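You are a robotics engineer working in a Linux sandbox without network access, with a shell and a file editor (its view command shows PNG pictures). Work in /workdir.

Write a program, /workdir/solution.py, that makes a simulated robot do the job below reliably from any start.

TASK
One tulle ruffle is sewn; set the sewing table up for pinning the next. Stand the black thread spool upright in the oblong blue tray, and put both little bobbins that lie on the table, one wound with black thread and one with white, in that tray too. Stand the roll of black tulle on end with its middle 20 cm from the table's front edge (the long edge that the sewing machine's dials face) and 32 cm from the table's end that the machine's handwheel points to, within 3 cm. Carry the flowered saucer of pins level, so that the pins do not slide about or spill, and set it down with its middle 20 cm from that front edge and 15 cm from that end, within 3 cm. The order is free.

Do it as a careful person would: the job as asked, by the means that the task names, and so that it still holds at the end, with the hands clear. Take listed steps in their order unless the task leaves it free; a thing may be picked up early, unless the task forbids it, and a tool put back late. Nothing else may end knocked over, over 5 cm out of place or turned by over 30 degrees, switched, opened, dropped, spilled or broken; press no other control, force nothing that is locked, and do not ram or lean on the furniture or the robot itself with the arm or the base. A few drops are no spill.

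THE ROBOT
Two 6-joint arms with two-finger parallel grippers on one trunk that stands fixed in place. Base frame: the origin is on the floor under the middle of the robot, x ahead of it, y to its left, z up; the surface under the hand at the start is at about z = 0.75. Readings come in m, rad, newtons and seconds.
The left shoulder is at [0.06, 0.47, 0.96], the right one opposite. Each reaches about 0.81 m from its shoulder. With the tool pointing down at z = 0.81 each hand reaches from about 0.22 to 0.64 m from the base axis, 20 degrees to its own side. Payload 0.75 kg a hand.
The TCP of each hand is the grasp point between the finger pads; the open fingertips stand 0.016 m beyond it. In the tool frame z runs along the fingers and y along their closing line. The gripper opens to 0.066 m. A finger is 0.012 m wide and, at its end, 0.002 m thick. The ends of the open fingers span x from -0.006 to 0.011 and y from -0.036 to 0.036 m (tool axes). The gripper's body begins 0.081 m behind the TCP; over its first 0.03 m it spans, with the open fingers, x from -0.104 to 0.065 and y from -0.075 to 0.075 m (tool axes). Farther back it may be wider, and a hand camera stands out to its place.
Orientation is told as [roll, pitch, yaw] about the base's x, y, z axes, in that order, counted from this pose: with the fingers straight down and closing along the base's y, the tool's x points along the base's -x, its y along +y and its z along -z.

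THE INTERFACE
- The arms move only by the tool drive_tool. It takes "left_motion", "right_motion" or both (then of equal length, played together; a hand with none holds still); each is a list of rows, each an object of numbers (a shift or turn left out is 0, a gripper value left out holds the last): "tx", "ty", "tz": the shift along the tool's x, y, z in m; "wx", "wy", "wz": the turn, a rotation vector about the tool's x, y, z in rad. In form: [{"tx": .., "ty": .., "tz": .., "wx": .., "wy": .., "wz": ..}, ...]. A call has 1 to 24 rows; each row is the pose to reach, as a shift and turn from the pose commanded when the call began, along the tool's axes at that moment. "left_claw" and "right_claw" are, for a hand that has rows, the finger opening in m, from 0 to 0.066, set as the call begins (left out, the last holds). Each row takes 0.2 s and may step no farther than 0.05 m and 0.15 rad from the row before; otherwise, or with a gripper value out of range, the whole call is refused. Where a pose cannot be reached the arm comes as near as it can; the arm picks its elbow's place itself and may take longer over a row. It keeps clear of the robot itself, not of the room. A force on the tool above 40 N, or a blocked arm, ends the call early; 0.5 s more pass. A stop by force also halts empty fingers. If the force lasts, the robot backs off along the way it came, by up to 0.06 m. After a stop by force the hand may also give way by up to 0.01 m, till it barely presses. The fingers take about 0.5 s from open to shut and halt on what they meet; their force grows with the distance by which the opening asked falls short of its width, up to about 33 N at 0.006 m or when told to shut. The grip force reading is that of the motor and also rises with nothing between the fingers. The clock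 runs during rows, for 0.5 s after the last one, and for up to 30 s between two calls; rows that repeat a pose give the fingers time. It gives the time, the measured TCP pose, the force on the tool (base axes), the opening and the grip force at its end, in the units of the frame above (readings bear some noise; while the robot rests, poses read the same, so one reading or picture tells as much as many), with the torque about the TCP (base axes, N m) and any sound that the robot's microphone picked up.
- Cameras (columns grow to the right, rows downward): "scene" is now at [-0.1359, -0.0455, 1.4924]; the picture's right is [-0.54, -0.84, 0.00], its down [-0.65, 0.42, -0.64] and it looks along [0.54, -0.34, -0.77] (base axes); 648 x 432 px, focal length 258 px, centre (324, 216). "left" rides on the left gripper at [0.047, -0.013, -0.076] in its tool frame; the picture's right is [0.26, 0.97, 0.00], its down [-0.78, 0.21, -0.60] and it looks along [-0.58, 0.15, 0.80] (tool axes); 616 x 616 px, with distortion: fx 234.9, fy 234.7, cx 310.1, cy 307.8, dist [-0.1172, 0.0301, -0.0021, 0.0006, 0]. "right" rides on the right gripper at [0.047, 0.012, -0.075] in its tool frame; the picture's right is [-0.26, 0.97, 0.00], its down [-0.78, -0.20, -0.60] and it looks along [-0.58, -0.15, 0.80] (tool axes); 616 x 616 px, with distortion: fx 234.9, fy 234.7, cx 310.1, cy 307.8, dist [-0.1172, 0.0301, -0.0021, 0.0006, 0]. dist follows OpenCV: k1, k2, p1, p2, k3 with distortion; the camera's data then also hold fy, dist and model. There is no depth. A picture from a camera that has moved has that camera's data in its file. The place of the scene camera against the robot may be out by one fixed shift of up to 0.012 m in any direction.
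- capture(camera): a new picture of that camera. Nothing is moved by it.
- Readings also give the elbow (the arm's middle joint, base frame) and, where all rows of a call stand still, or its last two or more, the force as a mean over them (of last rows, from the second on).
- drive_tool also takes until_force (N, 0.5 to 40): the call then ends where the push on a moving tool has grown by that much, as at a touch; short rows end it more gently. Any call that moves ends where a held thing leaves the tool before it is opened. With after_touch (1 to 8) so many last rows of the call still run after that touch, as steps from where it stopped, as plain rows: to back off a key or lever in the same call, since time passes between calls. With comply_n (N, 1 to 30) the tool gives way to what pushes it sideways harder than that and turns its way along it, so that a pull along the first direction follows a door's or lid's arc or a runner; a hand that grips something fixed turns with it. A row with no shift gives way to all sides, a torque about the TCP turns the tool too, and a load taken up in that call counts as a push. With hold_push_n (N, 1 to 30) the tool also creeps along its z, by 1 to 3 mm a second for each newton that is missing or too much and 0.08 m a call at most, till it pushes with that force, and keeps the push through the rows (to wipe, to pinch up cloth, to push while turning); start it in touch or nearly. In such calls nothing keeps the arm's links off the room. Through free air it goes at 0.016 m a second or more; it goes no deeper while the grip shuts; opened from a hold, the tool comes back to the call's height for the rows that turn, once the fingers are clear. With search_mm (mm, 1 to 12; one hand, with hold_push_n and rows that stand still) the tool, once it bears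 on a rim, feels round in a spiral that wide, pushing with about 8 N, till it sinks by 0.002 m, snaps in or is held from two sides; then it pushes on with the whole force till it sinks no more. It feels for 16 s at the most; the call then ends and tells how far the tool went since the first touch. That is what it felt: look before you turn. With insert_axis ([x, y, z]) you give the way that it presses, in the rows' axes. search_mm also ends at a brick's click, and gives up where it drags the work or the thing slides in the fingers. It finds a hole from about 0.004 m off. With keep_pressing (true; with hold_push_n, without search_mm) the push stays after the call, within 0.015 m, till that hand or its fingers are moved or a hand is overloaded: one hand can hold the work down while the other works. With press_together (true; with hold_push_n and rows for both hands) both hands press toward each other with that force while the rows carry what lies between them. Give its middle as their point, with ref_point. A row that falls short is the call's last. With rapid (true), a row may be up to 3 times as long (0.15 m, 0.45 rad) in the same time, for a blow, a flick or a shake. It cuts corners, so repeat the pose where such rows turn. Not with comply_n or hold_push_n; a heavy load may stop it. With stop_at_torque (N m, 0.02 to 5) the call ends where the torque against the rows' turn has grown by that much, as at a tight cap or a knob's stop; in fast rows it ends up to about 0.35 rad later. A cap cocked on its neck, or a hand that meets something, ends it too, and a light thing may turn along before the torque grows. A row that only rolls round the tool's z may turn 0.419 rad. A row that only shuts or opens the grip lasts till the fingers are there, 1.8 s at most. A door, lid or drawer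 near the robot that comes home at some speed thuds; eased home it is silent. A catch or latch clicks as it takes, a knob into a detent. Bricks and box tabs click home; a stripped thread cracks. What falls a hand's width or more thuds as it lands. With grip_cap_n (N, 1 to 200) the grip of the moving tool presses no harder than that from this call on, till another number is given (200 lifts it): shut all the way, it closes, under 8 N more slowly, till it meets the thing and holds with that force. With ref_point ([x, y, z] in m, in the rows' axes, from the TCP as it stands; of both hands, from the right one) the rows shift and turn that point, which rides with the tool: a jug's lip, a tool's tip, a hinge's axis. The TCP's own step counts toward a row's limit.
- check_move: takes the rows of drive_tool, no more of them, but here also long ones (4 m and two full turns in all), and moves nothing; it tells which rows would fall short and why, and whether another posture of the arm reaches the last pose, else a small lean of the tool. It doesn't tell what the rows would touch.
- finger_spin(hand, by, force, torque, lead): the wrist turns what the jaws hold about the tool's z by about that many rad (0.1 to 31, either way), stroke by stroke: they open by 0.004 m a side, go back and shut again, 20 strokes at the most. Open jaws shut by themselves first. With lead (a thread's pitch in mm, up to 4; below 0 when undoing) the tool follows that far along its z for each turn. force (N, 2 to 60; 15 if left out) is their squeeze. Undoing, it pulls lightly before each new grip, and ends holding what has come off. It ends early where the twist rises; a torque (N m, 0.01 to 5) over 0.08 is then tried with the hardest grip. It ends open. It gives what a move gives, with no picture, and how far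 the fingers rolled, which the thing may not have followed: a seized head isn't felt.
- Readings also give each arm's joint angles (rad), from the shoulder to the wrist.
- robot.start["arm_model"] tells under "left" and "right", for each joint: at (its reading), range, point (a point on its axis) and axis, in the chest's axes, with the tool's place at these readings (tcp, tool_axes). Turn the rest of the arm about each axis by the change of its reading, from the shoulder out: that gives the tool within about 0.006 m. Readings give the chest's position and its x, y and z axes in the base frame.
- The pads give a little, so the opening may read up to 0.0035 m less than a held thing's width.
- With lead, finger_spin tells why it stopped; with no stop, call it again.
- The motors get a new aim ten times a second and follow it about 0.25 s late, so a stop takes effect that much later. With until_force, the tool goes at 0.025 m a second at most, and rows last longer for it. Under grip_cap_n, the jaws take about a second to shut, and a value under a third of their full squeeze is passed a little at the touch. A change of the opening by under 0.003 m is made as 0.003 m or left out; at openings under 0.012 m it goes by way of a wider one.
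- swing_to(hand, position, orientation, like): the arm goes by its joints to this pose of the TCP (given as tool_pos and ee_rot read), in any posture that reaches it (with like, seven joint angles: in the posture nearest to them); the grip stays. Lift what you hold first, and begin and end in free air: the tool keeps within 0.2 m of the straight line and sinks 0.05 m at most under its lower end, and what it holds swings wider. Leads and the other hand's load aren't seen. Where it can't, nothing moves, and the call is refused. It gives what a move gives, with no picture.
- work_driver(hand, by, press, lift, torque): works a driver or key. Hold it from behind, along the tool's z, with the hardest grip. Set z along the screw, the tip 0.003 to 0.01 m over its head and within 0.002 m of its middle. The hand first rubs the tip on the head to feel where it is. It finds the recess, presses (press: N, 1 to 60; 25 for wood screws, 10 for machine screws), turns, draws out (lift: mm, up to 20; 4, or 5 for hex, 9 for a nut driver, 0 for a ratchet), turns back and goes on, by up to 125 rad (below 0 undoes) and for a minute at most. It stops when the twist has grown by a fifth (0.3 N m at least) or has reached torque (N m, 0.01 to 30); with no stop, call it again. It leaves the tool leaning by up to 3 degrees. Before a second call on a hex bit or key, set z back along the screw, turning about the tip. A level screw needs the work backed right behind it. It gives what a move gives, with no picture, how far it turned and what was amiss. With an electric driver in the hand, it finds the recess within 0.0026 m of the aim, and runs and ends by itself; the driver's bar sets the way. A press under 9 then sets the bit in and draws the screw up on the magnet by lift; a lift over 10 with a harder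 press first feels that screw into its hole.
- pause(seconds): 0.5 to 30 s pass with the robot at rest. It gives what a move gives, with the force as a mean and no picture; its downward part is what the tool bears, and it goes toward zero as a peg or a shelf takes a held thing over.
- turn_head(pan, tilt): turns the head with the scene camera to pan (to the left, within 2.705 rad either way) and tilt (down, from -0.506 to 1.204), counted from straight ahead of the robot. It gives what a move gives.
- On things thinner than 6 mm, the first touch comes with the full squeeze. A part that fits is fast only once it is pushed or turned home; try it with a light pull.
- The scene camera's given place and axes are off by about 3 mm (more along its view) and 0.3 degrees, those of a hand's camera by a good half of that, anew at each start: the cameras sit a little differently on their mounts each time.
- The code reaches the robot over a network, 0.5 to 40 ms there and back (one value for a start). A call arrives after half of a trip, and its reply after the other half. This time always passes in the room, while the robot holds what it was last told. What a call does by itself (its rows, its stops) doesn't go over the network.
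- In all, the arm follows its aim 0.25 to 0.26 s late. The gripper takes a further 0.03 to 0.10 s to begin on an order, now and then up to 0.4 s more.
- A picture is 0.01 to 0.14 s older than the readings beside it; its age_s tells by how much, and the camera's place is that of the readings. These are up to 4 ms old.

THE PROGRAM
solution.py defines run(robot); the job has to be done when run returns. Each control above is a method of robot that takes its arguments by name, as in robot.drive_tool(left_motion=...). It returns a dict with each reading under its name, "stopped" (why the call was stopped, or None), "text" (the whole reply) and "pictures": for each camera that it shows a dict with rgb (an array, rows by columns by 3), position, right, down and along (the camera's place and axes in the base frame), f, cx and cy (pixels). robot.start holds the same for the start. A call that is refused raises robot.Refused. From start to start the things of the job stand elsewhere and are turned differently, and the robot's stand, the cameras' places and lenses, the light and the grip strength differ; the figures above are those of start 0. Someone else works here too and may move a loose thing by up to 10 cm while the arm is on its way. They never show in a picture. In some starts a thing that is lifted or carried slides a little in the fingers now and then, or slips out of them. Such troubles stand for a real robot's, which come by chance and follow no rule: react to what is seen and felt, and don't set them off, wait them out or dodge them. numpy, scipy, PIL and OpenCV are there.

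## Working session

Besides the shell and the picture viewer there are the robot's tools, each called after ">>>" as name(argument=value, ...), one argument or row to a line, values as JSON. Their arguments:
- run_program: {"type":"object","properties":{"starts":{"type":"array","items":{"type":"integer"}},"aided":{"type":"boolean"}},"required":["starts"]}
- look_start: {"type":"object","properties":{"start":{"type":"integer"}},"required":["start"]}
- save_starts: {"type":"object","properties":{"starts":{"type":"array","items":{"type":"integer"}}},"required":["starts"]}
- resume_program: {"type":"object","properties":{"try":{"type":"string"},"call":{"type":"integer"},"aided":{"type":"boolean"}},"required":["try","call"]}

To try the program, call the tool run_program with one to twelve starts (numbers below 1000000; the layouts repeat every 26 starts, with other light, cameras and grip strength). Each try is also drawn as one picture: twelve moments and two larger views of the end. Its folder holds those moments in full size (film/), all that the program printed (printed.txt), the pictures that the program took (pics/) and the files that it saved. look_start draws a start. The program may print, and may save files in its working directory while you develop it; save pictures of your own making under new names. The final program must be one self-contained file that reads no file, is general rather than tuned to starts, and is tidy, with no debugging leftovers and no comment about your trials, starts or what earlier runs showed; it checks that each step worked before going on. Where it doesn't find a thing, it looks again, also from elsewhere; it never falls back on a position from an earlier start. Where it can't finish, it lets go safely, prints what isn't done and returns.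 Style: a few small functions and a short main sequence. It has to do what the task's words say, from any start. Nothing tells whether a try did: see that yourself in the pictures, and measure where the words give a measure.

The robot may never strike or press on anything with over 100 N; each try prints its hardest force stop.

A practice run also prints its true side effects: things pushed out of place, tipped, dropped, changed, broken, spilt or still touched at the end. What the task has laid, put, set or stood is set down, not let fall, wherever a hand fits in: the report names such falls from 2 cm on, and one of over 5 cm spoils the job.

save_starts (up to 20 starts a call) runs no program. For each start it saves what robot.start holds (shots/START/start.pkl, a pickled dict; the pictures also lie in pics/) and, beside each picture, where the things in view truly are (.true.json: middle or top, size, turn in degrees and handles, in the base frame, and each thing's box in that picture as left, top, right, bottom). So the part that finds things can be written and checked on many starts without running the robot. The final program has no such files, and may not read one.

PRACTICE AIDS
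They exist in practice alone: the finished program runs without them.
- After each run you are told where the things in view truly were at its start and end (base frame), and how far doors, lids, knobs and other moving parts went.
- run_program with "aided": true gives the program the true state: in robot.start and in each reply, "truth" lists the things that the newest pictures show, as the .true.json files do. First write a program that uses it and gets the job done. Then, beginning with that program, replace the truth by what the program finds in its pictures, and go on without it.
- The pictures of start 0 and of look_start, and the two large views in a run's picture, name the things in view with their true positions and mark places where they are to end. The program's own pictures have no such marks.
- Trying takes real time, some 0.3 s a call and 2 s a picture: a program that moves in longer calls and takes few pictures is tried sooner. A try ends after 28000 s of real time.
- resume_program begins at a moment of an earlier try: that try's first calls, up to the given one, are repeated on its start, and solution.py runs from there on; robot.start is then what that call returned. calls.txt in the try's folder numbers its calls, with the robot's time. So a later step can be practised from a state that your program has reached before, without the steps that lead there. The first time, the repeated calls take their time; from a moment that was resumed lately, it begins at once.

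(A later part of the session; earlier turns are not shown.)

>>> run_program(
  starts=[158,155,169,170,171,172,173,174,175,176,177,178],
  aided=true,
)

```text
start 158: the program ran to its end; ended at 365 s after 206 calls; force stops 0; side effects: none; picture: runs/035_start158/film.png
truly, at the start (base frame, m): thread spool middle [0.304, 0.094, 0.777], turned 143.0 degrees; bobbin tray top [0.327, 0.0, 0.752], turned 88.0 degrees; wound bobbin middle [0.245, -0.02, 0.756], turned -165.0 degrees; wound bobbin middle [0.33, -0.108, 0.756], turned -171.0 degrees; tulle roll middle [0.562, -0.309, 0.83], turned -97.0 degrees; sewing table front strip top [0.26, 0.298, 0.75], turned -90.0 degrees; flowered saucer middle [0.731, -0.278, 0.764], turned -90.0 degrees; bobbin tray middle [0.327, 0.0, 0.758], turned 88.0 degrees; gathered tulle ruffle middle [0.543, -0.03, 0.78], its own corners [[0.497, -0.118, 0.751], [0.504, 0.058, 0.786], [0.504, 0.068, 0.812], [0.496, -0.09, 0.816]], 44% lying open; thread spool middle [0.31, 0.248, 0.777], turned -90.0 degrees; reverse lever middle [0.776, 0.061, 0.976], slid to -0.0 (shut 0.0, open 0.012); speed slider middle [0.78, 0.005, 0.959], slid to 0.022 (shut 0.022, open 0.044); starch spray trigger middle [0.852, -0.411, 0.94], turned to -0.0 degrees (shut 0.0, open 22.0); stitch length dial middle [0.773, -0.131, 0.971], turned to 60.0 degrees (shut 0.0, open 180.0); start stop button middle [0.782, 0.133, 0.973], slid to -0.0 (shut 0.0, open 0.002); oil bottle cap middle [0.851, -0.369, 0.883], turned -148.0 degrees
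truly, at the end (base frame, m): thread spool middle [0.321, 0.004, 0.781], turned 105.0 degrees; bobbin tray top [0.327, 0.001, 0.752], turned 88.0 degrees; wound bobbin middle [0.357, 0.0, 0.76], turned 77.0 degrees; wound bobbin middle [0.297, 0.0, 0.76], turned 145.0 degrees; tulle roll middle [0.324, -0.203, 0.83], turned -79.0 degrees; sewing table front strip top [0.26, 0.298, 0.75], turned -90.0 degrees; flowered saucer middle [0.324, -0.368, 0.764], turned -61.0 degrees; sewing pin middle [0.319, -0.346, 0.757], turned -7.0 degrees; sewing pin middle [0.329, -0.343, 0.757], turned 165.0 degrees; thread spool middle [0.31, 0.248, 0.777], turned -90.0 degrees; sewing machine plug middle [0.45, -0.515, 0.668], turned 0.0 degrees
truly, parts that move: reverse lever slides from 0 (shut) to 12 (open) mm: -0 at the start, -0 to -0 on the way, -0 at the end; speed slider slides from 22 (shut) to 44 (open) mm: 22 at the start, 22 to 22 on the way, 22 at the end; starch spray trigger turns from 0 (shut) to 22 (open) degrees: -0 at the start, -0 to -0 on the way, -0 at the end; stitch length dial turns from 0 (shut) to 180 (open) degrees: 60 at the start, 60 to 60 on the way, 60 at the end; start stop button slides from 0 (shut) to 2 (open) mm: -0 at the start, -0 to -0 on the way, -0 at the end; stitch pattern dial turns from 0 (shut) to 180 (open) degrees: 0 at the start, 0 to 0 on the way, 0 at the end; accessory drawer slides from 0 (shut) to 48 (open) mm: 0 at the start, 0 to 0 on the way, 0 at the end; starch spray trigger turns from 0 (shut) to 22 (open) degrees: -0 at the start, -0 to -0 on the way, -0 at the end
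#55 Setback: the bobbin is not where it was

start 155: the program ran to its end; ended at 377 s after 209 calls; force stops 0; side effects: none; picture: runs/035_start155/film.png
truly, at the start (base frame, m): thread spool middle [0.226, 0.082, 0.777], turned -45.0 degrees; bobbin tray top [0.34, 0.04, 0.752], turned -22.0 degrees; wound bobbin middle [0.23, -0.153, 0.756], turned -154.0 degrees; tulle roll middle [0.49, -0.326, 0.83], turned 131.0 degrees; sewing table front strip top [0.26, 0.298, 0.75], turned -90.0 degrees; flowered saucer middle [0.671, -0.364, 0.764], turned 126.0 degrees; bobbin tray middle [0.34, 0.04, 0.758], turned -22.0 degrees; gathered tulle ruffle middle [0.543, -0.03, 0.78], its own corners [[0.497, -0.118, 0.751], [0.504, 0.058, 0.786], [0.504, 0.068, 0.812], [0.496, -0.09, 0.816]], 44% lying open; thread spool middle [0.31, 0.248, 0.777], turned -90.0 degrees; reverse lever middle [0.776, 0.061, 0.976], slid to -0.0 (shut 0.0, open 0.012); speed slider middle [0.78, 0.005, 0.959], slid to 0.022 (shut 0.022, open 0.044); start stop button middle [0.782, 0.133, 0.973], slid to -0.0 (shut 0.0, open 0.002); stitch length dial middle [0.773, -0.131, 0.971], turned to 60.0 degrees (shut 0.0, open 180.0); starch spray trigger middle [0.852, -0.411, 0.94], turned to -0.0 degrees (shut 0.0, open 22.0)
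truly, at the end (base frame, m): thread spool middle [0.326, 0.06, 0.781], turned -18.0 degrees; bobbin tray top [0.334, 0.05, 0.752], turned -22.0 degrees; wound bobbin middle [0.334, 0.024, 0.76], turned 160.0 degrees; wound bobbin middle [0.344, 0.079, 0.76], turned 48.0 degrees; tulle roll middle [0.316, -0.2, 0.83], turned 143.0 degrees; sewing table front strip top [0.26, 0.298, 0.75], turned -90.0 degrees; flowered saucer middle [0.316, -0.366, 0.764], turned 157.0 degrees; sewing pin middle [0.301, -0.367, 0.757], turned 128.0 degrees; sewing pin middle [0.305, -0.354, 0.757], turned -70.0 degrees; sewing pin middle [0.313, -0.355, 0.757], turned 115.0 degrees; sewing pin middle [0.314, -0.352, 0.757], turned 115.0 degrees; sewing machine plug middle [0.45, -0.515, 0.668], turned 0.0 degrees; thread spool middle [0.31, 0.248, 0.777], turned -90.0 degrees
truly, parts that move: reverse lever slides from 0 (shut) to 12 (open) mm: -0 at the start, -0 to -0 on the way, -0 at the end; speed slider slides from 22 (shut) to 44 (open) mm: 22 at the start, 22 to 22 on the way, 22 at the end; start stop button slides from 0 (shut) to 2 (open) mm: -0 at the start, -0 to -0 on the way, -0 at the end; stitch length dial turns from 0 (shut) to 180 (open) degrees: 60 at the start, 60 to 60 on the way, 60 at the end; starch spray trigger turns from 0 (shut) to 22 (open) degrees: -0 at the start, -0 to -0 on the way, -0 at the end; accessory drawer slides from 0 (shut) to 48 (open) mm: 0 at the start, 0 to 0 on the way, 0 at the end; stitch pattern dial turns from 0 (shut) to 180 (open) degrees: 0 at the start, 0 to 0 on the way, 0 at the end; bobbin cover slides from 0 (shut) to 34 (open) mm: 0 at the start, 0 to 0 on the way, 0 at the end
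#56 Setback: the bobbin is not where it was
#65 Setback: the bobbin is not where it was

start 169: the program ran to its end; ended at 435 s after 247 calls; force stops 0; side effects: none; picture: runs/035_start169/film.png
truly, at the start (base frame, m): thread spool middle [0.359, 0.196, 0.777], turned -61.0 degrees; bobbin tray top [0.359, 0.075, 0.752], turned 14.0 degrees; wound bobbin middle [0.379, -0.091, 0.756], turned 79.0 degrees; wound bobbin middle [0.243, 0.04, 0.756], turned 129.0 degrees; tulle roll middle [0.531, -0.212, 0.83], turned -15.0 degrees; sewing table front strip top [0.31, 0.398, 0.75], turned -90.0 degrees; flowered saucer middle [0.71, -0.277, 0.764], turned -135.0 degrees; bobbin tray middle [0.359, 0.075, 0.758], turned 14.0 degrees; thread spool middle [0.36, 0.348, 0.777], turned -90.0 degrees; gathered tulle ruffle middle [0.593, 0.07, 0.78], its own corners [[0.547, -0.018, 0.751], [0.554, 0.158, 0.786], [0.554, 0.168, 0.812], [0.546, 0.01, 0.816]], 44% lying open
truly, at the end (base frame, m): thread spool middle [0.355, 0.074, 0.781], turned -60.0 degrees; bobbin tray top [0.359, 0.076, 0.752], turned 15.0 degrees; wound bobbin middle [0.371, 0.049, 0.76], turned -165.0 degrees; wound bobbin middle [0.353, 0.103, 0.76], turned 40.0 degrees; tulle roll middle [0.373, -0.103, 0.83], turned 4.0 degrees; sewing table front strip top [0.31, 0.398, 0.75], turned -90.0 degrees; flowered saucer middle [0.379, -0.274, 0.764], turned -110.0 degrees; thread spool middle [0.36, 0.348, 0.777], turned -90.0 degrees; sewing pin middle [0.37, -0.266, 0.757], turned 170.0 degrees; sewing pin middle [0.372, -0.259, 0.757], turned 177.0 degrees; sewing pin middle [0.391, -0.257, 0.757], turned -55.0 degrees; sewing pin middle [0.4, -0.263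, 0.757], turned 117.0 degrees; sewing machine plug middle [0.5, -0.415, 0.668], turned 0.0 degrees
truly, parts that move: stitch pattern dial turns from 0 (shut) to 180 (open) degrees: 0 at the start, 0 to 0 on the way, 0 at the end; speed slider slides from 22 (shut) to 44 (open) mm: 22 at the start, 22 to 22 on the way, 22 at the end; stitch length dial turns from 0 (shut) to 180 (open) degrees: 60 at the start, 60 to 60 on the way, 60 at the end; starch spray trigger turns from 0 (shut) to 22 (open) degrees: -0 at the start, -0 to -0 on the way, -0 at the end; handwheel turns from 0 (shut) to 360 (open) degrees: -0 at the start, -0 to -0 on the way, -0 at the end; starch spray trigger turns from 0 (shut) to 22 (open) degrees: -0 at the start, -0 to -0 on the way, -0 at the end; starch spray trigger turns from 0 (shut) to 22 (open) degrees: -0 at the start, -0 to -0 on the way, -0 at the end; power switch turns from -14 (shut) to 14 (open) degrees: 14 at the start, 14 to 14 on the way, 14 at the end
#56 Setback: the bobbin is not where it was
#65 Setback: the bobbin is not where it was
#74 Setback: the bobbin is not where it was
#112 Setback: the bobbin is not where it was

start 170: the program ran to its end; ended at 351 s after 191 calls; force stops 0; side effects: none; picture: runs/035_start170/film.png
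truly, at the start (base frame, m): thread spool middle [0.302, 0.221, 0.777], turned -179.0 degrees; bobbin tray top [0.273, 0.05, 0.752], turned 19.0 degrees; wound bobbin middle [0.394, -0.052, 0.756], turned 63.0 degrees; wound bobbin middle [0.441, -0.007, 0.756], turned -107.0 degrees; tulle roll middle [0.534, -0.247, 0.83], turned -93.0 degrees; sewing table front strip top [0.31, 0.348, 0.75], turned -90.0 degrees; flowered saucer middle [0.706, -0.329, 0.764], turned 53.0 degrees; bobbin tray middle [0.273, 0.05, 0.758], turned 19.0 degrees; thread spool middle [0.36, 0.298, 0.777], turned -90.0 degrees; gathered tulle ruffle middle [0.593, 0.02, 0.78], its own corners [[0.547, -0.068, 0.751], [0.554, 0.108, 0.786], [0.554, 0.118, 0.812], [0.546, -0.04, 0.816]], 44% lying open
truly, at the end (base frame, m): thread spool middle [0.266, 0.044, 0.781], turned -180.0 degrees; bobbin tray top [0.273, 0.05, 0.752], turned 19.0 degrees; wound bobbin middle [0.283, 0.023, 0.76], turned 121.0 degrees; wound bobbin middle [0.269, 0.08, 0.76], turned -55.0 degrees; tulle roll middle [0.37, -0.148, 0.83], turned -72.0 degrees; sewing table front strip top [0.31, 0.348, 0.75], turned -90.0 degrees; flowered saucer middle [0.373, -0.317, 0.764], turned 84.0 degrees; thread spool middle [0.36, 0.298, 0.777], turned -90.0 degrees; sewing pin middle [0.363, -0.294, 0.757], turned -149.0 degrees; sewing machine plug middle [0.5, -0.465, 0.668], turned 0.0 degrees
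truly, parts that move: stitch pattern dial turns from 0 (shut) to 180 (open) degrees: 0 at the start, 0 to 0 on the way, 0 at the end; stitch length dial turns from 0 (shut) to 180 (open) degrees: 60 at the start, 60 to 60 on the way, 60 at the end; reverse lever slides from 0 (shut) to 12 (open) mm: -0 at the start, -0 to -0 on the way, -0 at the end; accessory drawer slides from 0 (shut) to 48 (open) mm: 0 at the start, 0 to 0 on the way, 0 at the end; starch spray trigger turns from 0 (shut) to 22 (open) degrees: -0 at the start, -0 to -0 on the way, -0 at the end; handwheel turns from 0 (shut) to 360 (open) degrees: -0 at the start, -0 to -0 on the way, -0 at the end; starch spray trigger turns from 0 (shut) to 22 (open) degrees: -0 at the start, -0 to -0 on the way, -0 at the end; starch spray trigger turns from 0 (shut) to 22 (open) degrees: -0 at the start, -0 to -0 on the way, -0 at the end

start 171: the program ran to its end; ended at 425 s after 225 calls; force stops 0; side effects: none; picture: runs/035_start171/film.png
truly, at the start (base frame, m): thread spool middle [0.287, 0.18, 0.777], turned 163.0 degrees; bobbin tray top [0.27, 0.076, 0.752], turned -105.0 degrees; wound bobbin middle [0.385, -0.128, 0.756], turned -152.0 degrees; wound bobbin middle [0.308, -0.147, 0.756], turned -101.0 degrees; tulle roll middle [0.531, -0.277, 0.83], turned 138.0 degrees; sewing table front strip top [0.31, 0.348, 0.75], turned -90.0 degrees; flowered saucer middle [0.731, -0.345, 0.764], turned 13.0 degrees; bobbin tray middle [0.27, 0.076, 0.758], turned -105.0 degrees; gathered tulle ruffle middle [0.593, 0.021, 0.78], its own corners [[0.547, -0.067, 0.751], [0.554, 0.108, 0.786], [0.554, 0.118, 0.812], [0.546, -0.04, 0.816]], 44% lying open; thread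 spool middle [0.36, 0.298, 0.777], turned -90.0 degrees
truly, at the end (base frame, m): thread spool middle [0.275, 0.063, 0.781], turned 154.0 degrees; bobbin tray top [0.275, 0.077, 0.752], turned -105.0 degrees; wound bobbin middle [0.301, 0.082, 0.76], turned -170.0 degrees; wound bobbin middle [0.257, 0.084, 0.76], turned -56.0 degrees; tulle roll middle [0.355, -0.153, 0.83], turned 163.0 degrees; sewing table front strip top [0.31, 0.348, 0.75], turned -90.0 degrees; flowered saucer middle [0.363, -0.322, 0.764], turned 41.0 degrees; sewing pin middle [0.359, -0.332, 0.757], turned 144.0 degrees; sewing pin middle [0.38, -0.318, 0.757], turned 173.0 degrees; thread spool middle [0.36, 0.298, 0.777], turned -90.0 degrees; sewing pin middle [0.372, -0.299, 0.757], turned 168.0 degrees; sewing machine plug middle [0.5, -0.465, 0.668], turned 0.0 degrees
truly, parts that move: stitch pattern dial turns from 0 (shut) to 180 (open) degrees: 0 at the start, 0 to 0 on the way, 0 at the end; stitch length dial turns from 0 (shut) to 180 (open) degrees: 60 at the start, 60 to 60 on the way, 60 at the end; speed slider slides from 22 (shut) to 44 (open) mm: 22 at the start, 22 to 22 on the way, 22 at the end; starch spray trigger turns from 0 (shut) to 22 (open) degrees: -0 at the start, -0 to -0 on the way, -0 at the end; handwheel turns from 0 (shut) to 360 (open) degrees: -0 at the start, -0 to -0 on the way, -0 at the end; starch spray trigger turns from 0 (shut) to 22 (open) degrees: -0 at the start, -0 to -0 on the way, -0 at the end; starch spray trigger turns from 0 (shut) to 22 (open) degrees: -0 at the start, -0 to -0 on the way, -0 at the end; power switch turns from -14 (shut) to 14 (open) degrees: 14 at the start, 14 to 14 on the way, 14 at the end
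#28 Setback: the bobbin is not where it was

start 172: the program ran to its end; ended at 297 s after 178 calls; force stops 0; side effects: none; picture: runs/035_start172/film.png
truly, at the start (base frame, m): thread spool middle [0.339, 0.185, 0.777], turned 56.0 degrees; bobbin tray top [0.339, 0.084, 0.752], turned -93.0 degrees; wound bobbin middle [0.226, 0.08, 0.756], turned 5.0 degrees; wound bobbin middle [0.304, -0.006, 0.756], turned 176.0 degrees; tulle roll middle [0.53, -0.294, 0.83], turned 30.0 degrees; sewing table front strip top [0.26, 0.348, 0.75], turned -90.0 degrees; flowered saucer middle [0.731, -0.228, 0.764], turned -90.0 degrees; bobbin tray middle [0.339, 0.084, 0.758], turned -93.0 degrees; gathered tulle ruffle middle [0.543, 0.02, 0.78], its own corners [[0.497, -0.068, 0.751], [0.504, 0.108, 0.786], [0.504, 0.118, 0.812], [0.496, -0.04, 0.816]], 44% lying open; thread spool middle [0.31, 0.298, 0.777], turned -90.0 degrees; stitch length dial middle [0.773, -0.081, 0.971], turned to 60.0 degrees (shut 0.0, open 180.0); reverse lever middle [0.776, 0.111, 0.976], slid to -0.0 (shut 0.0, open 0.012); speed slider middle [0.78, 0.055, 0.959], slid to 0.022 (shut 0.022, open 0.044); stitch pattern dial middle [0.772, -0.084, 0.873], turned to 0.0 degrees (shut 0.0, open 180.0); start stop button middle [0.782, 0.183, 0.973], slid to -0.0 (shut 0.0, open 0.002)
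truly, at the end (base frame, m): thread spool middle [0.345, 0.079, 0.781], turned 38.0 degrees; bobbin tray top [0.337, 0.091, 0.752], turned -94.0 degrees; wound bobbin middle [0.371, 0.089, 0.76], turned 7.0 degrees; wound bobbin middle [0.31, 0.091, 0.76], turned -161.0 degrees; tulle roll middle [0.317, -0.149, 0.83], turned 51.0 degrees; sewing table front strip top [0.26, 0.348, 0.75], turned -90.0 degrees; flowered saucer middle [0.316, -0.322, 0.764], turned -48.0 degrees; sewing pin middle [0.314, -0.334, 0.757], turned -91.0 degrees; sewing pin middle [0.305, -0.325, 0.757], turned -129.0 degrees; sewing pin middle [0.299, -0.32, 0.757], turned -122.0 degrees; sewing pin middle [0.33, -0.328, 0.757], turned -78.0 degrees; sewing pin middle [0.325, -0.323, 0.757], turned -85.0 degrees; thread spool middle [0.31, 0.298, 0.777], turned -90.0 degrees; sewing pin middle [0.306, -0.318, 0.757], turned 54.0 degrees; sewing pin middle [0.318, -0.32, 0.757], turned 87.0 degrees; sewing pin middle [0.333, -0.321, 0.757], turned 92.0 degrees
truly, parts that move: stitch length dial turns from 0 (shut) to 180 (open) degrees: 60 at the start, 60 to 60 on the way, 60 at the end; reverse lever slides from 0 (shut) to 12 (open) mm: -0 at the start, -0 to -0 on the way, -0 at the end; speed slider slides from 22 (shut) to 44 (open) mm: 22 at the start, 22 to 22 on the way, 22 at the end; stitch pattern dial turns from 0 (shut) to 180 (open) degrees: 0 at the start, 0 to 0 on the way, 0 at the end; start stop button slides from 0 (shut) to 2 (open) mm: -0 at the start, -0 to -0 on the way, -0 at the end; accessory drawer slides from 0 (shut) to 48 (open) mm: 0 at the start, 0 to 0 on the way, 0 at the end; bobbin cover slides from 0 (shut) to 34 (open) mm: 0 at the start, 0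 to 0 on the way, 0 at the end; starch spray trigger turns from 0 (shut) to 22 (open) degrees: -0 at the start, -0 to -0 on the way, -0 at the end

start 173: the program ran to its end; ended at 318 s after 193 calls; force stops 0; side effects: none; picture: runs/035_start173/film.png
truly, at the start (base frame, m): thread spool middle [0.258, 0.291, 0.777], turned 118.0 degrees; bobbin tray top [0.282, 0.16, 0.752], turned 46.0 degrees; wound bobbin middle [0.31, -0.022, 0.756], turned 25.0 degrees; wound bobbin middle [0.369, -0.08, 0.756], turned -136.0 degrees; tulle roll middle [0.528, -0.244, 0.83], turned -106.0 degrees; sewing table front strip top [0.26, 0.398, 0.75], turned -90.0 degrees; flowered saucer middle [0.679, -0.225, 0.764], turned -88.0 degrees; bobbin tray middle [0.282, 0.16, 0.758], turned 46.0 degrees; gathered tulle ruffle middle [0.543, 0.07, 0.78], its own corners [[0.497, -0.018, 0.751], [0.504, 0.158, 0.786], [0.504, 0.168, 0.812], [0.496, 0.01, 0.816]], 44% lying open; thread spool middle [0.31, 0.348, 0.777], turned -90.0 degrees
truly, at the end (base frame, m): thread spool middle [0.292, 0.17, 0.781], turned 134.0 degrees; bobbin tray top [0.283, 0.164, 0.752], turned 46.0 degrees; wound bobbin middle [0.26, 0.183, 0.76], turned -69.0 degrees; wound bobbin middle [0.302, 0.14, 0.76], turned -126.0 degrees; tulle roll middle [0.319, -0.095, 0.83], turned -68.0 degrees; sewing table front strip top [0.26, 0.398, 0.75], turned -90.0 degrees; flowered saucer middle [0.317, -0.277, 0.764], turned -66.0 degrees; thread spool middle [0.31, 0.348, 0.777], turned -90.0 degrees; sewing pin middle [0.307, -0.289, 0.757], turned -110.0 degrees; sewing pin middle [0.315, -0.293, 0.757], turned 65.0 degrees; sewing pin middle [0.311, -0.287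, 0.757], turned -109.0 degrees; sewing pin middle [0.328, -0.286, 0.757], turned -96.0 degrees; sewing pin middle [0.336, -0.292, 0.757], turned 60.0 degrees; sewing pin middle [0.306, -0.278, 0.757], turned -141.0 degrees; sewing pin middle [0.324, -0.28, 0.757], turned -103.0 degrees; sewing pin middle [0.301, -0.27, 0.757], turned -140.0 degrees
truly, parts that move: stitch pattern dial turns from 0 (shut) to 180 (open) degrees: 0 at the start, 0 to 0 on the way, 0 at the end; stitch length dial turns from 0 (shut) to 180 (open) degrees: 60 at the start, 60 to 60 on the way, 60 at the end; power switch turns from -14 (shut) to 14 (open) degrees: 14 at the start, 14 to 14 on the way, 14 at the end; starch spray trigger turns from 0 (shut) to 22 (open) degrees: -0 at the start, -0 to -0 on the way, -0 at the end; bobbin winder slides from 0 (shut) to 8 (open) mm: 0 at the start, 0 to 0 on the way, 0 at the end; handwheel turns from 0 (shut) to 360 (open) degrees: -0 at the start, -0 to -0 on the way, -0 at the end; starch spray trigger turns from 0 (shut) to 22 (open) degrees: -0 at the start, -0 to -0 on the way, -0 at the end; starch spray trigger turns from 0 (shut) to 22 (open) degrees: -0 at the start, -0 to -0 on the way, -0 at the end

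start 174: the program ran to its end; ended at 342 s after 197 calls; force stops 0; side effects: none; picture: runs/035_start174/film.png
truly, at the start (base frame, m): thread spool middle [0.236, 0.154, 0.777], turned 52.0 degrees; bobbin tray top [0.317, 0.129, 0.752], turned 172.0 degrees; wound bobbin middle [0.237, 0.092, 0.756], turned -37.0 degrees; wound bobbin middle [0.231, -0.02, 0.756], turned 120.0 degrees; tulle roll middle [0.476, -0.264, 0.83], turned 146.0 degrees; sewing table front strip top [0.26, 0.348, 0.75], turned -90.0 degrees; flowered saucer middle [0.667, -0.306, 0.764], turned -132.0 degrees; bobbin tray middle [0.317, 0.129, 0.758], turned 172.0 degrees; gathered tulle ruffle middle [0.543, 0.021, 0.78], its own corners [[0.497, -0.067, 0.751], [0.504, 0.108, 0.786], [0.504, 0.118, 0.812], [0.496, -0.04, 0.816]], 44% lying open; thread spool middle [0.31, 0.298, 0.777], turned -90.0 degrees; reverse lever middle [0.776, 0.111, 0.976], slid to -0.0 (shut 0.0, open 0.012); speed slider middle [0.78, 0.055, 0.959], slid to 0.022 (shut 0.022, open 0.044); stitch length dial middle [0.773, -0.081, 0.971], turned to 60.0 degrees (shut 0.0, open 180.0); start stop button middle [0.782, 0.183, 0.973], slid to -0.0 (shut 0.0, open 0.002)
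truly, at the end (base frame, m): thread spool middle [0.341, 0.12, 0.781], turned 36.0 degrees; bobbin tray top [0.33, 0.125, 0.752], turned 171.0 degrees; wound bobbin middle [0.331, 0.156, 0.76], turned -95.0 degrees; wound bobbin middle [0.324, 0.094, 0.76], turned 15.0 degrees; tulle roll middle [0.316, -0.15, 0.83], turned 160.0 degrees; sewing table front strip top [0.26, 0.348, 0.75], turned -90.0 degrees; flowered saucer middle [0.33, -0.323, 0.764], turned -103.0 degrees; sewing pin middle [0.319, -0.337, 0.757], turned 28.0 degrees; sewing pin middle [0.316, -0.328, 0.757], turned -147.0 degrees; sewing pin middle [0.321, -0.319, 0.757], turned 178.0 degrees; sewing pin middle [0.327, -0.316, 0.757], turned -3.0 degrees; thread spool middle [0.31, 0.298, 0.777], turned -90.0 degrees; sewing pin middle [0.322, -0.311, 0.757], turned -177.0 degrees; sewing pin middle [0.34, -0.307, 0.757], turned -49.0 degrees; sewing pin middle [0.349, -0.312, 0.757], turned 125.0 degrees; sewing machine plug middle [0.45, -0.465, 0.668], turned 0.0 degrees
truly, parts that move: reverse lever slides from 0 (shut) to 12 (open) mm: -0 at the start, -0 to -0 on the way, -0 at the end; speed slider slides from 22 (shut) to 44 (open) mm: 22 at the start, 22 to 22 on the way, 22 at the end; stitch length dial turns from 0 (shut) to 180 (open) degrees: 60 at the start, 60 to 60 on the way, 60 at the end; start stop button slides from 0 (shut) to 2 (open) mm: -0 at the start, -0 to -0 on the way, -0 at the end; accessory drawer slides from 0 (shut) to 48 (open) mm: 0 at the start, 0 to 0 on the way, 0 at the end; starch spray trigger turns from 0 (shut) to 22 (open) degrees: -0 at the start, -0 to -0 on the way, -0 at the end; power switch turns from -14 (shut) to 14 (open) degrees: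 14 at the start, 14 to 14 on the way, 14 at the end; stitch pattern dial turns from 0 (shut) to 180 (open) degrees: 0 at the start, 0 to 0 on the way, 0 at the end
#25 Setback: the bobbin is not where it was
#37 Setback: the left arm did not get there (stopped in row 6 (left hand): the held thing left the tool; the commanded pose is now the measured one)

start 175: the program ran to its end; ended at 452 s after 267 calls; force stops 0; side effects: none; picture: runs/035_start175/film.png
truly, at the start (base frame, m): thread spool middle [0.269, 0.107, 0.777], turned -7.0 degrees; bobbin tray top [0.328, 0.026, 0.752], turned -110.0 degrees; wound bobbin middle [0.38, -0.081, 0.756], turned 70.0 degrees; wound bobbin middle [0.258, -0.178, 0.756], turned -138.0 degrees; tulle roll middle [0.57, -0.304, 0.83], turned -115.0 degrees; sewing table front strip top [0.26, 0.298, 0.75], turned -90.0 degrees; flowered saucer middle [0.732, -0.278, 0.764], turned -90.0 degrees; bobbin tray middle [0.328, 0.026, 0.758], turned -110.0 degrees; gathered tulle ruffle middle [0.543, -0.029, 0.78], its own corners [[0.497, -0.117, 0.751], [0.504, 0.058, 0.786], [0.504, 0.068, 0.812], [0.496, -0.09, 0.816]], 44% lying open; thread spool middle [0.31, 0.248, 0.777], turned -90.0 degrees; reverse lever middle [0.776, 0.061, 0.976], slid to -0.0 (shut 0.0, open 0.012); speed slider middle [0.78, 0.005, 0.959], slid to 0.022 (shut 0.022, open 0.044); start stop button middle [0.782, 0.133, 0.973], slid to -0.0 (shut 0.0, open 0.002); stitch length dial middle [0.773, -0.131, 0.971], turned to 60.0 degrees (shut 0.0, open 180.0)
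truly, at the end (base frame, m): thread spool middle [0.296, 0.024, 0.781], turned -50.0 degrees; bobbin tray top [0.33, 0.027, 0.752], turned -109.0 degrees; wound bobbin middle [0.321, 0.043, 0.76], turned 97.0 degrees; wound bobbin middle [0.363, 0.022, 0.76], turned 135.0 degrees; tulle roll middle [0.332, -0.195, 0.83], turned -102.0 degrees; sewing table front strip top [0.26, 0.298, 0.75], turned -90.0 degrees; flowered saucer middle [0.329, -0.369, 0.764], turned -33.0 degrees; thread spool middle [0.31, 0.248, 0.777], turned -90.0 degrees
truly, parts that move: reverse lever slides from 0 (shut) to 12 (open) mm: -0 at the start, -0 to -0 on the way, -0 at the end; speed slider slides from 22 (shut) to 44 (open) mm: 22 at the start, 22 to 22 on the way, 22 at the end; start stop button slides from 0 (shut) to 2 (open) mm: -0 at the start, -0 to -0 on the way, -0 at the end; stitch length dial turns from 0 (shut) to 180 (open) degrees: 60 at the start, 60 to 60 on the way, 60 at the end; stitch pattern dial turns from 0 (shut) to 180 (open) degrees: 0 at the start, 0 to 0 on the way, 0 at the end; accessory drawer slides from 0 (shut) to 48 (open) mm: 0 at the start, 0 to 0 on the way, 0 at the end; starch spray trigger turns from 0 (shut) to 22 (open) degrees: -0 at the start, -0 to -0 on the way, -0 at the end; handwheel turns from 0 (shut) to 360 (open) degrees: -0 at the start, -0 to -0 on the way, -0 at the end
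#31 Setback: the bobbin is not where it was

start 176: the program ran to its end; ended at 308 s after 178 calls; force stops 0; side effects: none; picture: runs/035_start176/film.png
truly, at the start (base frame, m): thread spool middle [0.361, 0.282, 0.777], turned -163.0 degrees; bobbin tray top [0.268, 0.146, 0.752], turned 55.0 degrees; wound bobbin middle [0.327, -0.021, 0.756], turned -56.0 degrees; wound bobbin middle [0.37, -0.021, 0.756], turned 113.0 degrees; tulle roll middle [0.539, -0.223, 0.83], turned -105.0 degrees; sewing table front strip top [0.31, 0.398, 0.75], turned -90.0 degrees; flowered saucer middle [0.718, -0.276, 0.764], turned 53.0 degrees; bobbin tray middle [0.268, 0.146, 0.758], turned 55.0 degrees; gathered tulle ruffle middle [0.593, 0.07, 0.78], its own corners [[0.547, -0.018, 0.751], [0.554, 0.158, 0.786], [0.554, 0.168, 0.812], [0.546, 0.01, 0.816]], 44% lying open; thread spool middle [0.36, 0.348, 0.777], turned -90.0 degrees; starch spray trigger middle [0.902, -0.311, 0.94], turned to -0.0 degrees (shut 0.0, open 22.0)
truly, at the end (base frame, m): thread spool middle [0.269, 0.158, 0.781], turned 147.0 degrees; bobbin tray top [0.268, 0.146, 0.752], turned 57.0 degrees; wound bobbin middle [0.24, 0.167, 0.76], turned -145.0 degrees; wound bobbin middle [0.284, 0.127, 0.76], turned 124.0 degrees; tulle roll middle [0.374, -0.099, 0.83], turned -80.0 degrees; sewing table front strip top [0.31, 0.398, 0.75], turned -90.0 degrees; flowered saucer middle [0.374, -0.266, 0.764], turned 85.0 degrees; thread spool middle [0.36, 0.348, 0.777], turned -90.0 degrees; sewing pin middle [0.355, -0.283, 0.757], turned -50.0 degrees; sewing pin middle [0.365, -0.286, 0.757], turned 138.0 degrees; sewing pin middle [0.377, -0.276,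 0.757], turned -172.0 degrees; sewing pin middle [0.383, -0.28, 0.757], turned 13.0 degrees; sewing pin middle [0.383, -0.272, 0.757], turned 6.0 degrees; sewing pin middle [0.361, -0.255, 0.757], turned -135.0 degrees; sewing pin middle [0.368, -0.259, 0.757], turned 49.0 degrees; sewing pin middle [0.368, -0.252, 0.757], turned 55.0 degrees
truly, parts that move: starch spray trigger turns from 0 (shut) to 22 (open) degrees: -0 at the start, -0 to -0 on the way, -0 at the end; stitch length dial turns from 0 (shut) to 180 (open) degrees: 60 at the start, 60 to 60 on the way, 60 at the end; power switch turns from -14 (shut) to 14 (open) degrees: 14 at the start, 14 to 14 on the way, 14 at the end; stitch pattern dial turns from 0 (shut) to 180 (open) degrees: 0 at the start, 0 to 0 on the way, 0 at the end; handwheel turns from 0 (shut) to 360 (open) degrees: -0 at the start, -0 to -0 on the way, -0 at the end; starch spray trigger turns from 0 (shut) to 22 (open) degrees: -0 at the start, -0 to -0 on the way, -0 at the end; starch spray trigger turns from 0 (shut) to 22 (open) degrees: -0 at the start, -0 to -0 on the way, -0 at the end

start 177: the program ran to its end; ended at 340 s after 192 calls; force stops 0; side effects: none; picture: runs/035_start177/film.png
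truly, at the start (base frame, m): thread spool middle [0.275, 0.16, 0.777], turned -129.0 degrees; bobbin tray top [0.278, 0.058, 0.752], turned -95.0 degrees; wound bobbin middle [0.291, -0.013, 0.756], turned 177.0 degrees; wound bobbin middle [0.27, -0.079, 0.756], turned -2.0 degrees; tulle roll middle [0.561, -0.295, 0.83], turned -43.0 degrees; sewing table front strip top [0.26, 0.348, 0.75], turned -90.0 degrees; flowered saucer middle [0.732, -0.228, 0.764], turned -90.0 degrees; bobbin tray middle [0.278, 0.058, 0.758], turned -95.0 degrees; thread spool middle [0.31, 0.298, 0.777], turned -90.0 degrees; gathered tulle ruffle middle [0.543, 0.021, 0.78], its own corners [[0.497, -0.067, 0.751], [0.504, 0.108, 0.786], [0.504, 0.118, 0.812], [0.496, -0.04, 0.816]], 44% lying open
truly, at the end (base frame, m): thread spool middle [0.275, 0.062, 0.781], turned -161.0 degrees; bobbin tray top [0.276, 0.055, 0.752], turned -95.0 degrees; wound bobbin middle [0.252, 0.043, 0.76], turned 143.0 degrees; wound bobbin middle [0.292, 0.042, 0.76], turned -46.0 degrees; tulle roll middle [0.321, -0.149, 0.83], turned -20.0 degrees; sewing table front strip top [0.26, 0.348, 0.75], turned -90.0 degrees; flowered saucer middle [0.315, -0.325, 0.764], turned -63.0 degrees; sewing pin middle [0.306, -0.338, 0.757], turned -106.0 degrees; sewing pin middle [0.309, -0.336, 0.757], turned -107.0 degrees; sewing pin middle [0.325, -0.334, 0.757], turned -92.0 degrees; sewing pin middle [0.303, -0.325, 0.757], turned -144.0 degrees; sewing pin middle [0.322, -0.328, 0.757], turned -98.0 degrees; sewing pin middle [0.3, -0.319, 0.757], turned -137.0 degrees; sewing pin middle [0.316, -0.324, 0.757], turned 75.0 degrees; sewing pin middle [0.331, -0.328, 0.757], turned 79.0 degrees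; sewing pin middle [0.305, -0.319, 0.757], turned 41.0 degrees
truly, parts that move: starch spray trigger turns from 0 (shut) to 22 (open) degrees: -0 at the start, -0 to -0 on the way, -0 at the end; stitch length dial turns from 0 (shut) to 180 (open) degrees: 60 at the start, 60 to 60 on the way, 60 at the end; handwheel turns from 0 (shut) to 360 (open) degrees: -0 at the start, -0 to -0 on the way, -0 at the end; stitch pattern dial turns from 0 (shut) to 180 (open) degrees: 0 at the start, 0 to 0 on the way, 0 at the end; starch spray trigger turns from 0 (shut) to 22 (open) degrees: -0 at the start, -0 to -0 on the way, -0 at the end; starch spray trigger turns from 0 (shut) to 22 (open) degrees: -0 at the start, -0 to -0 on the way, -0 at the end; power switch turns from -14 (shut) to 14 (open) degrees: 14 at the start, 14 to 14 on the way, 14 at the end

start 178: the program ran to its end; ended at 378 s after 220 calls; force stops 0; side effects: none; picture: runs/035_start178/film.png
truly, at the start (base frame, m): thread spool middle [0.403, 0.283, 0.777], turned 12.0 degrees; bobbin tray top [0.36, 0.14, 0.752], turned -62.0 degrees; wound bobbin middle [0.434, -0.042, 0.756], turned -171.0 degrees; wound bobbin middle [0.252, 0.105, 0.756], turned -23.0 degrees; tulle roll middle [0.561, -0.244, 0.83], turned -62.0 degrees; sewing table front strip top [0.31, 0.398, 0.75], turned -90.0 degrees; flowered saucer middle [0.723, -0.244, 0.764], turned 97.0 degrees; bobbin tray middle [0.36, 0.14, 0.758], turned -62.0 degrees; thread spool middle [0.36, 0.348, 0.777], turned -90.0 degrees; gathered tulle ruffle middle [0.593, 0.071, 0.78], its own corners [[0.547, -0.017, 0.751], [0.554, 0.158, 0.786], [0.554, 0.168, 0.812], [0.546, 0.01, 0.816]],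 44% lying open
truly, at the end (base frame, m): thread spool middle [0.353, 0.145, 0.781], turned 3.0 degrees; bobbin tray top [0.36, 0.14, 0.752], turned -62.0 degrees; wound bobbin middle [0.331, 0.121, 0.76], turned -94.0 degrees; wound bobbin middle [0.387, 0.15, 0.76], turned -3.0 degrees; tulle roll middle [0.368, -0.104, 0.83], turned -49.0 degrees; sewing table front strip top [0.31, 0.398, 0.75], turned -90.0 degrees; flowered saucer middle [0.372, -0.274, 0.764], turned 126.0 degrees; thread spool middle [0.36, 0.348, 0.777], turned -90.0 degrees; sewing pin middle [0.37, -0.299, 0.757], turned -8.0 degrees; sewing pin middle [0.355, -0.274, 0.757], turned -93.0 degrees; sewing pin middle [0.382, -0.279, 0.757], turned -131.0 degrees; sewing pin middle [0.363, -0.272, 0.757], turned 89.0 degrees; sewing pin middle [0.359, -0.267, 0.757], turned 96.0 degrees; sewing pin middle [0.383, -0.272, 0.757], turned 47.0 degrees; sewing pin middle [0.375, -0.262, 0.757], turned 84.0 degrees; sewing pin middle [0.378, -0.26, 0.757], turned 84.0 degrees
truly, parts that move: accessory drawer slides from 0 (shut) to 48 (open) mm: 0 at the start, 0 to 0 on the way, 0 at the end; reverse lever slides from 0 (shut) to 12 (open) mm: -0 at the start, -0 to -0 on the way, -0 at the end; start stop button slides from 0 (shut) to 2 (open) mm: -0 at the start, -0 to -0 on the way, -0 at the end; stitch pattern dial turns from 0 (shut) to 180 (open) degrees: 0 at the start, 0 to 0 on the way, 0 at the end; stitch length dial turns from 0 (shut) to 180 (open) degrees: 60 at the start, 60 to 60 on the way, 60 at the end; power switch turns from -14 (shut) to 14 (open) degrees: 14 at the start, 14 to 14 on the way, 14 at the end; starch spray trigger turns from 0 (shut) to 22 (open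) degrees: -0 at the start, -0 to -0 on the way, -0 at the end; handwheel turns from 0 (shut) to 360 (open) degrees: -0 at the start, -0 to -0 on the way, -0 at the end
#27 Setback: the bobbin is not where it was
```

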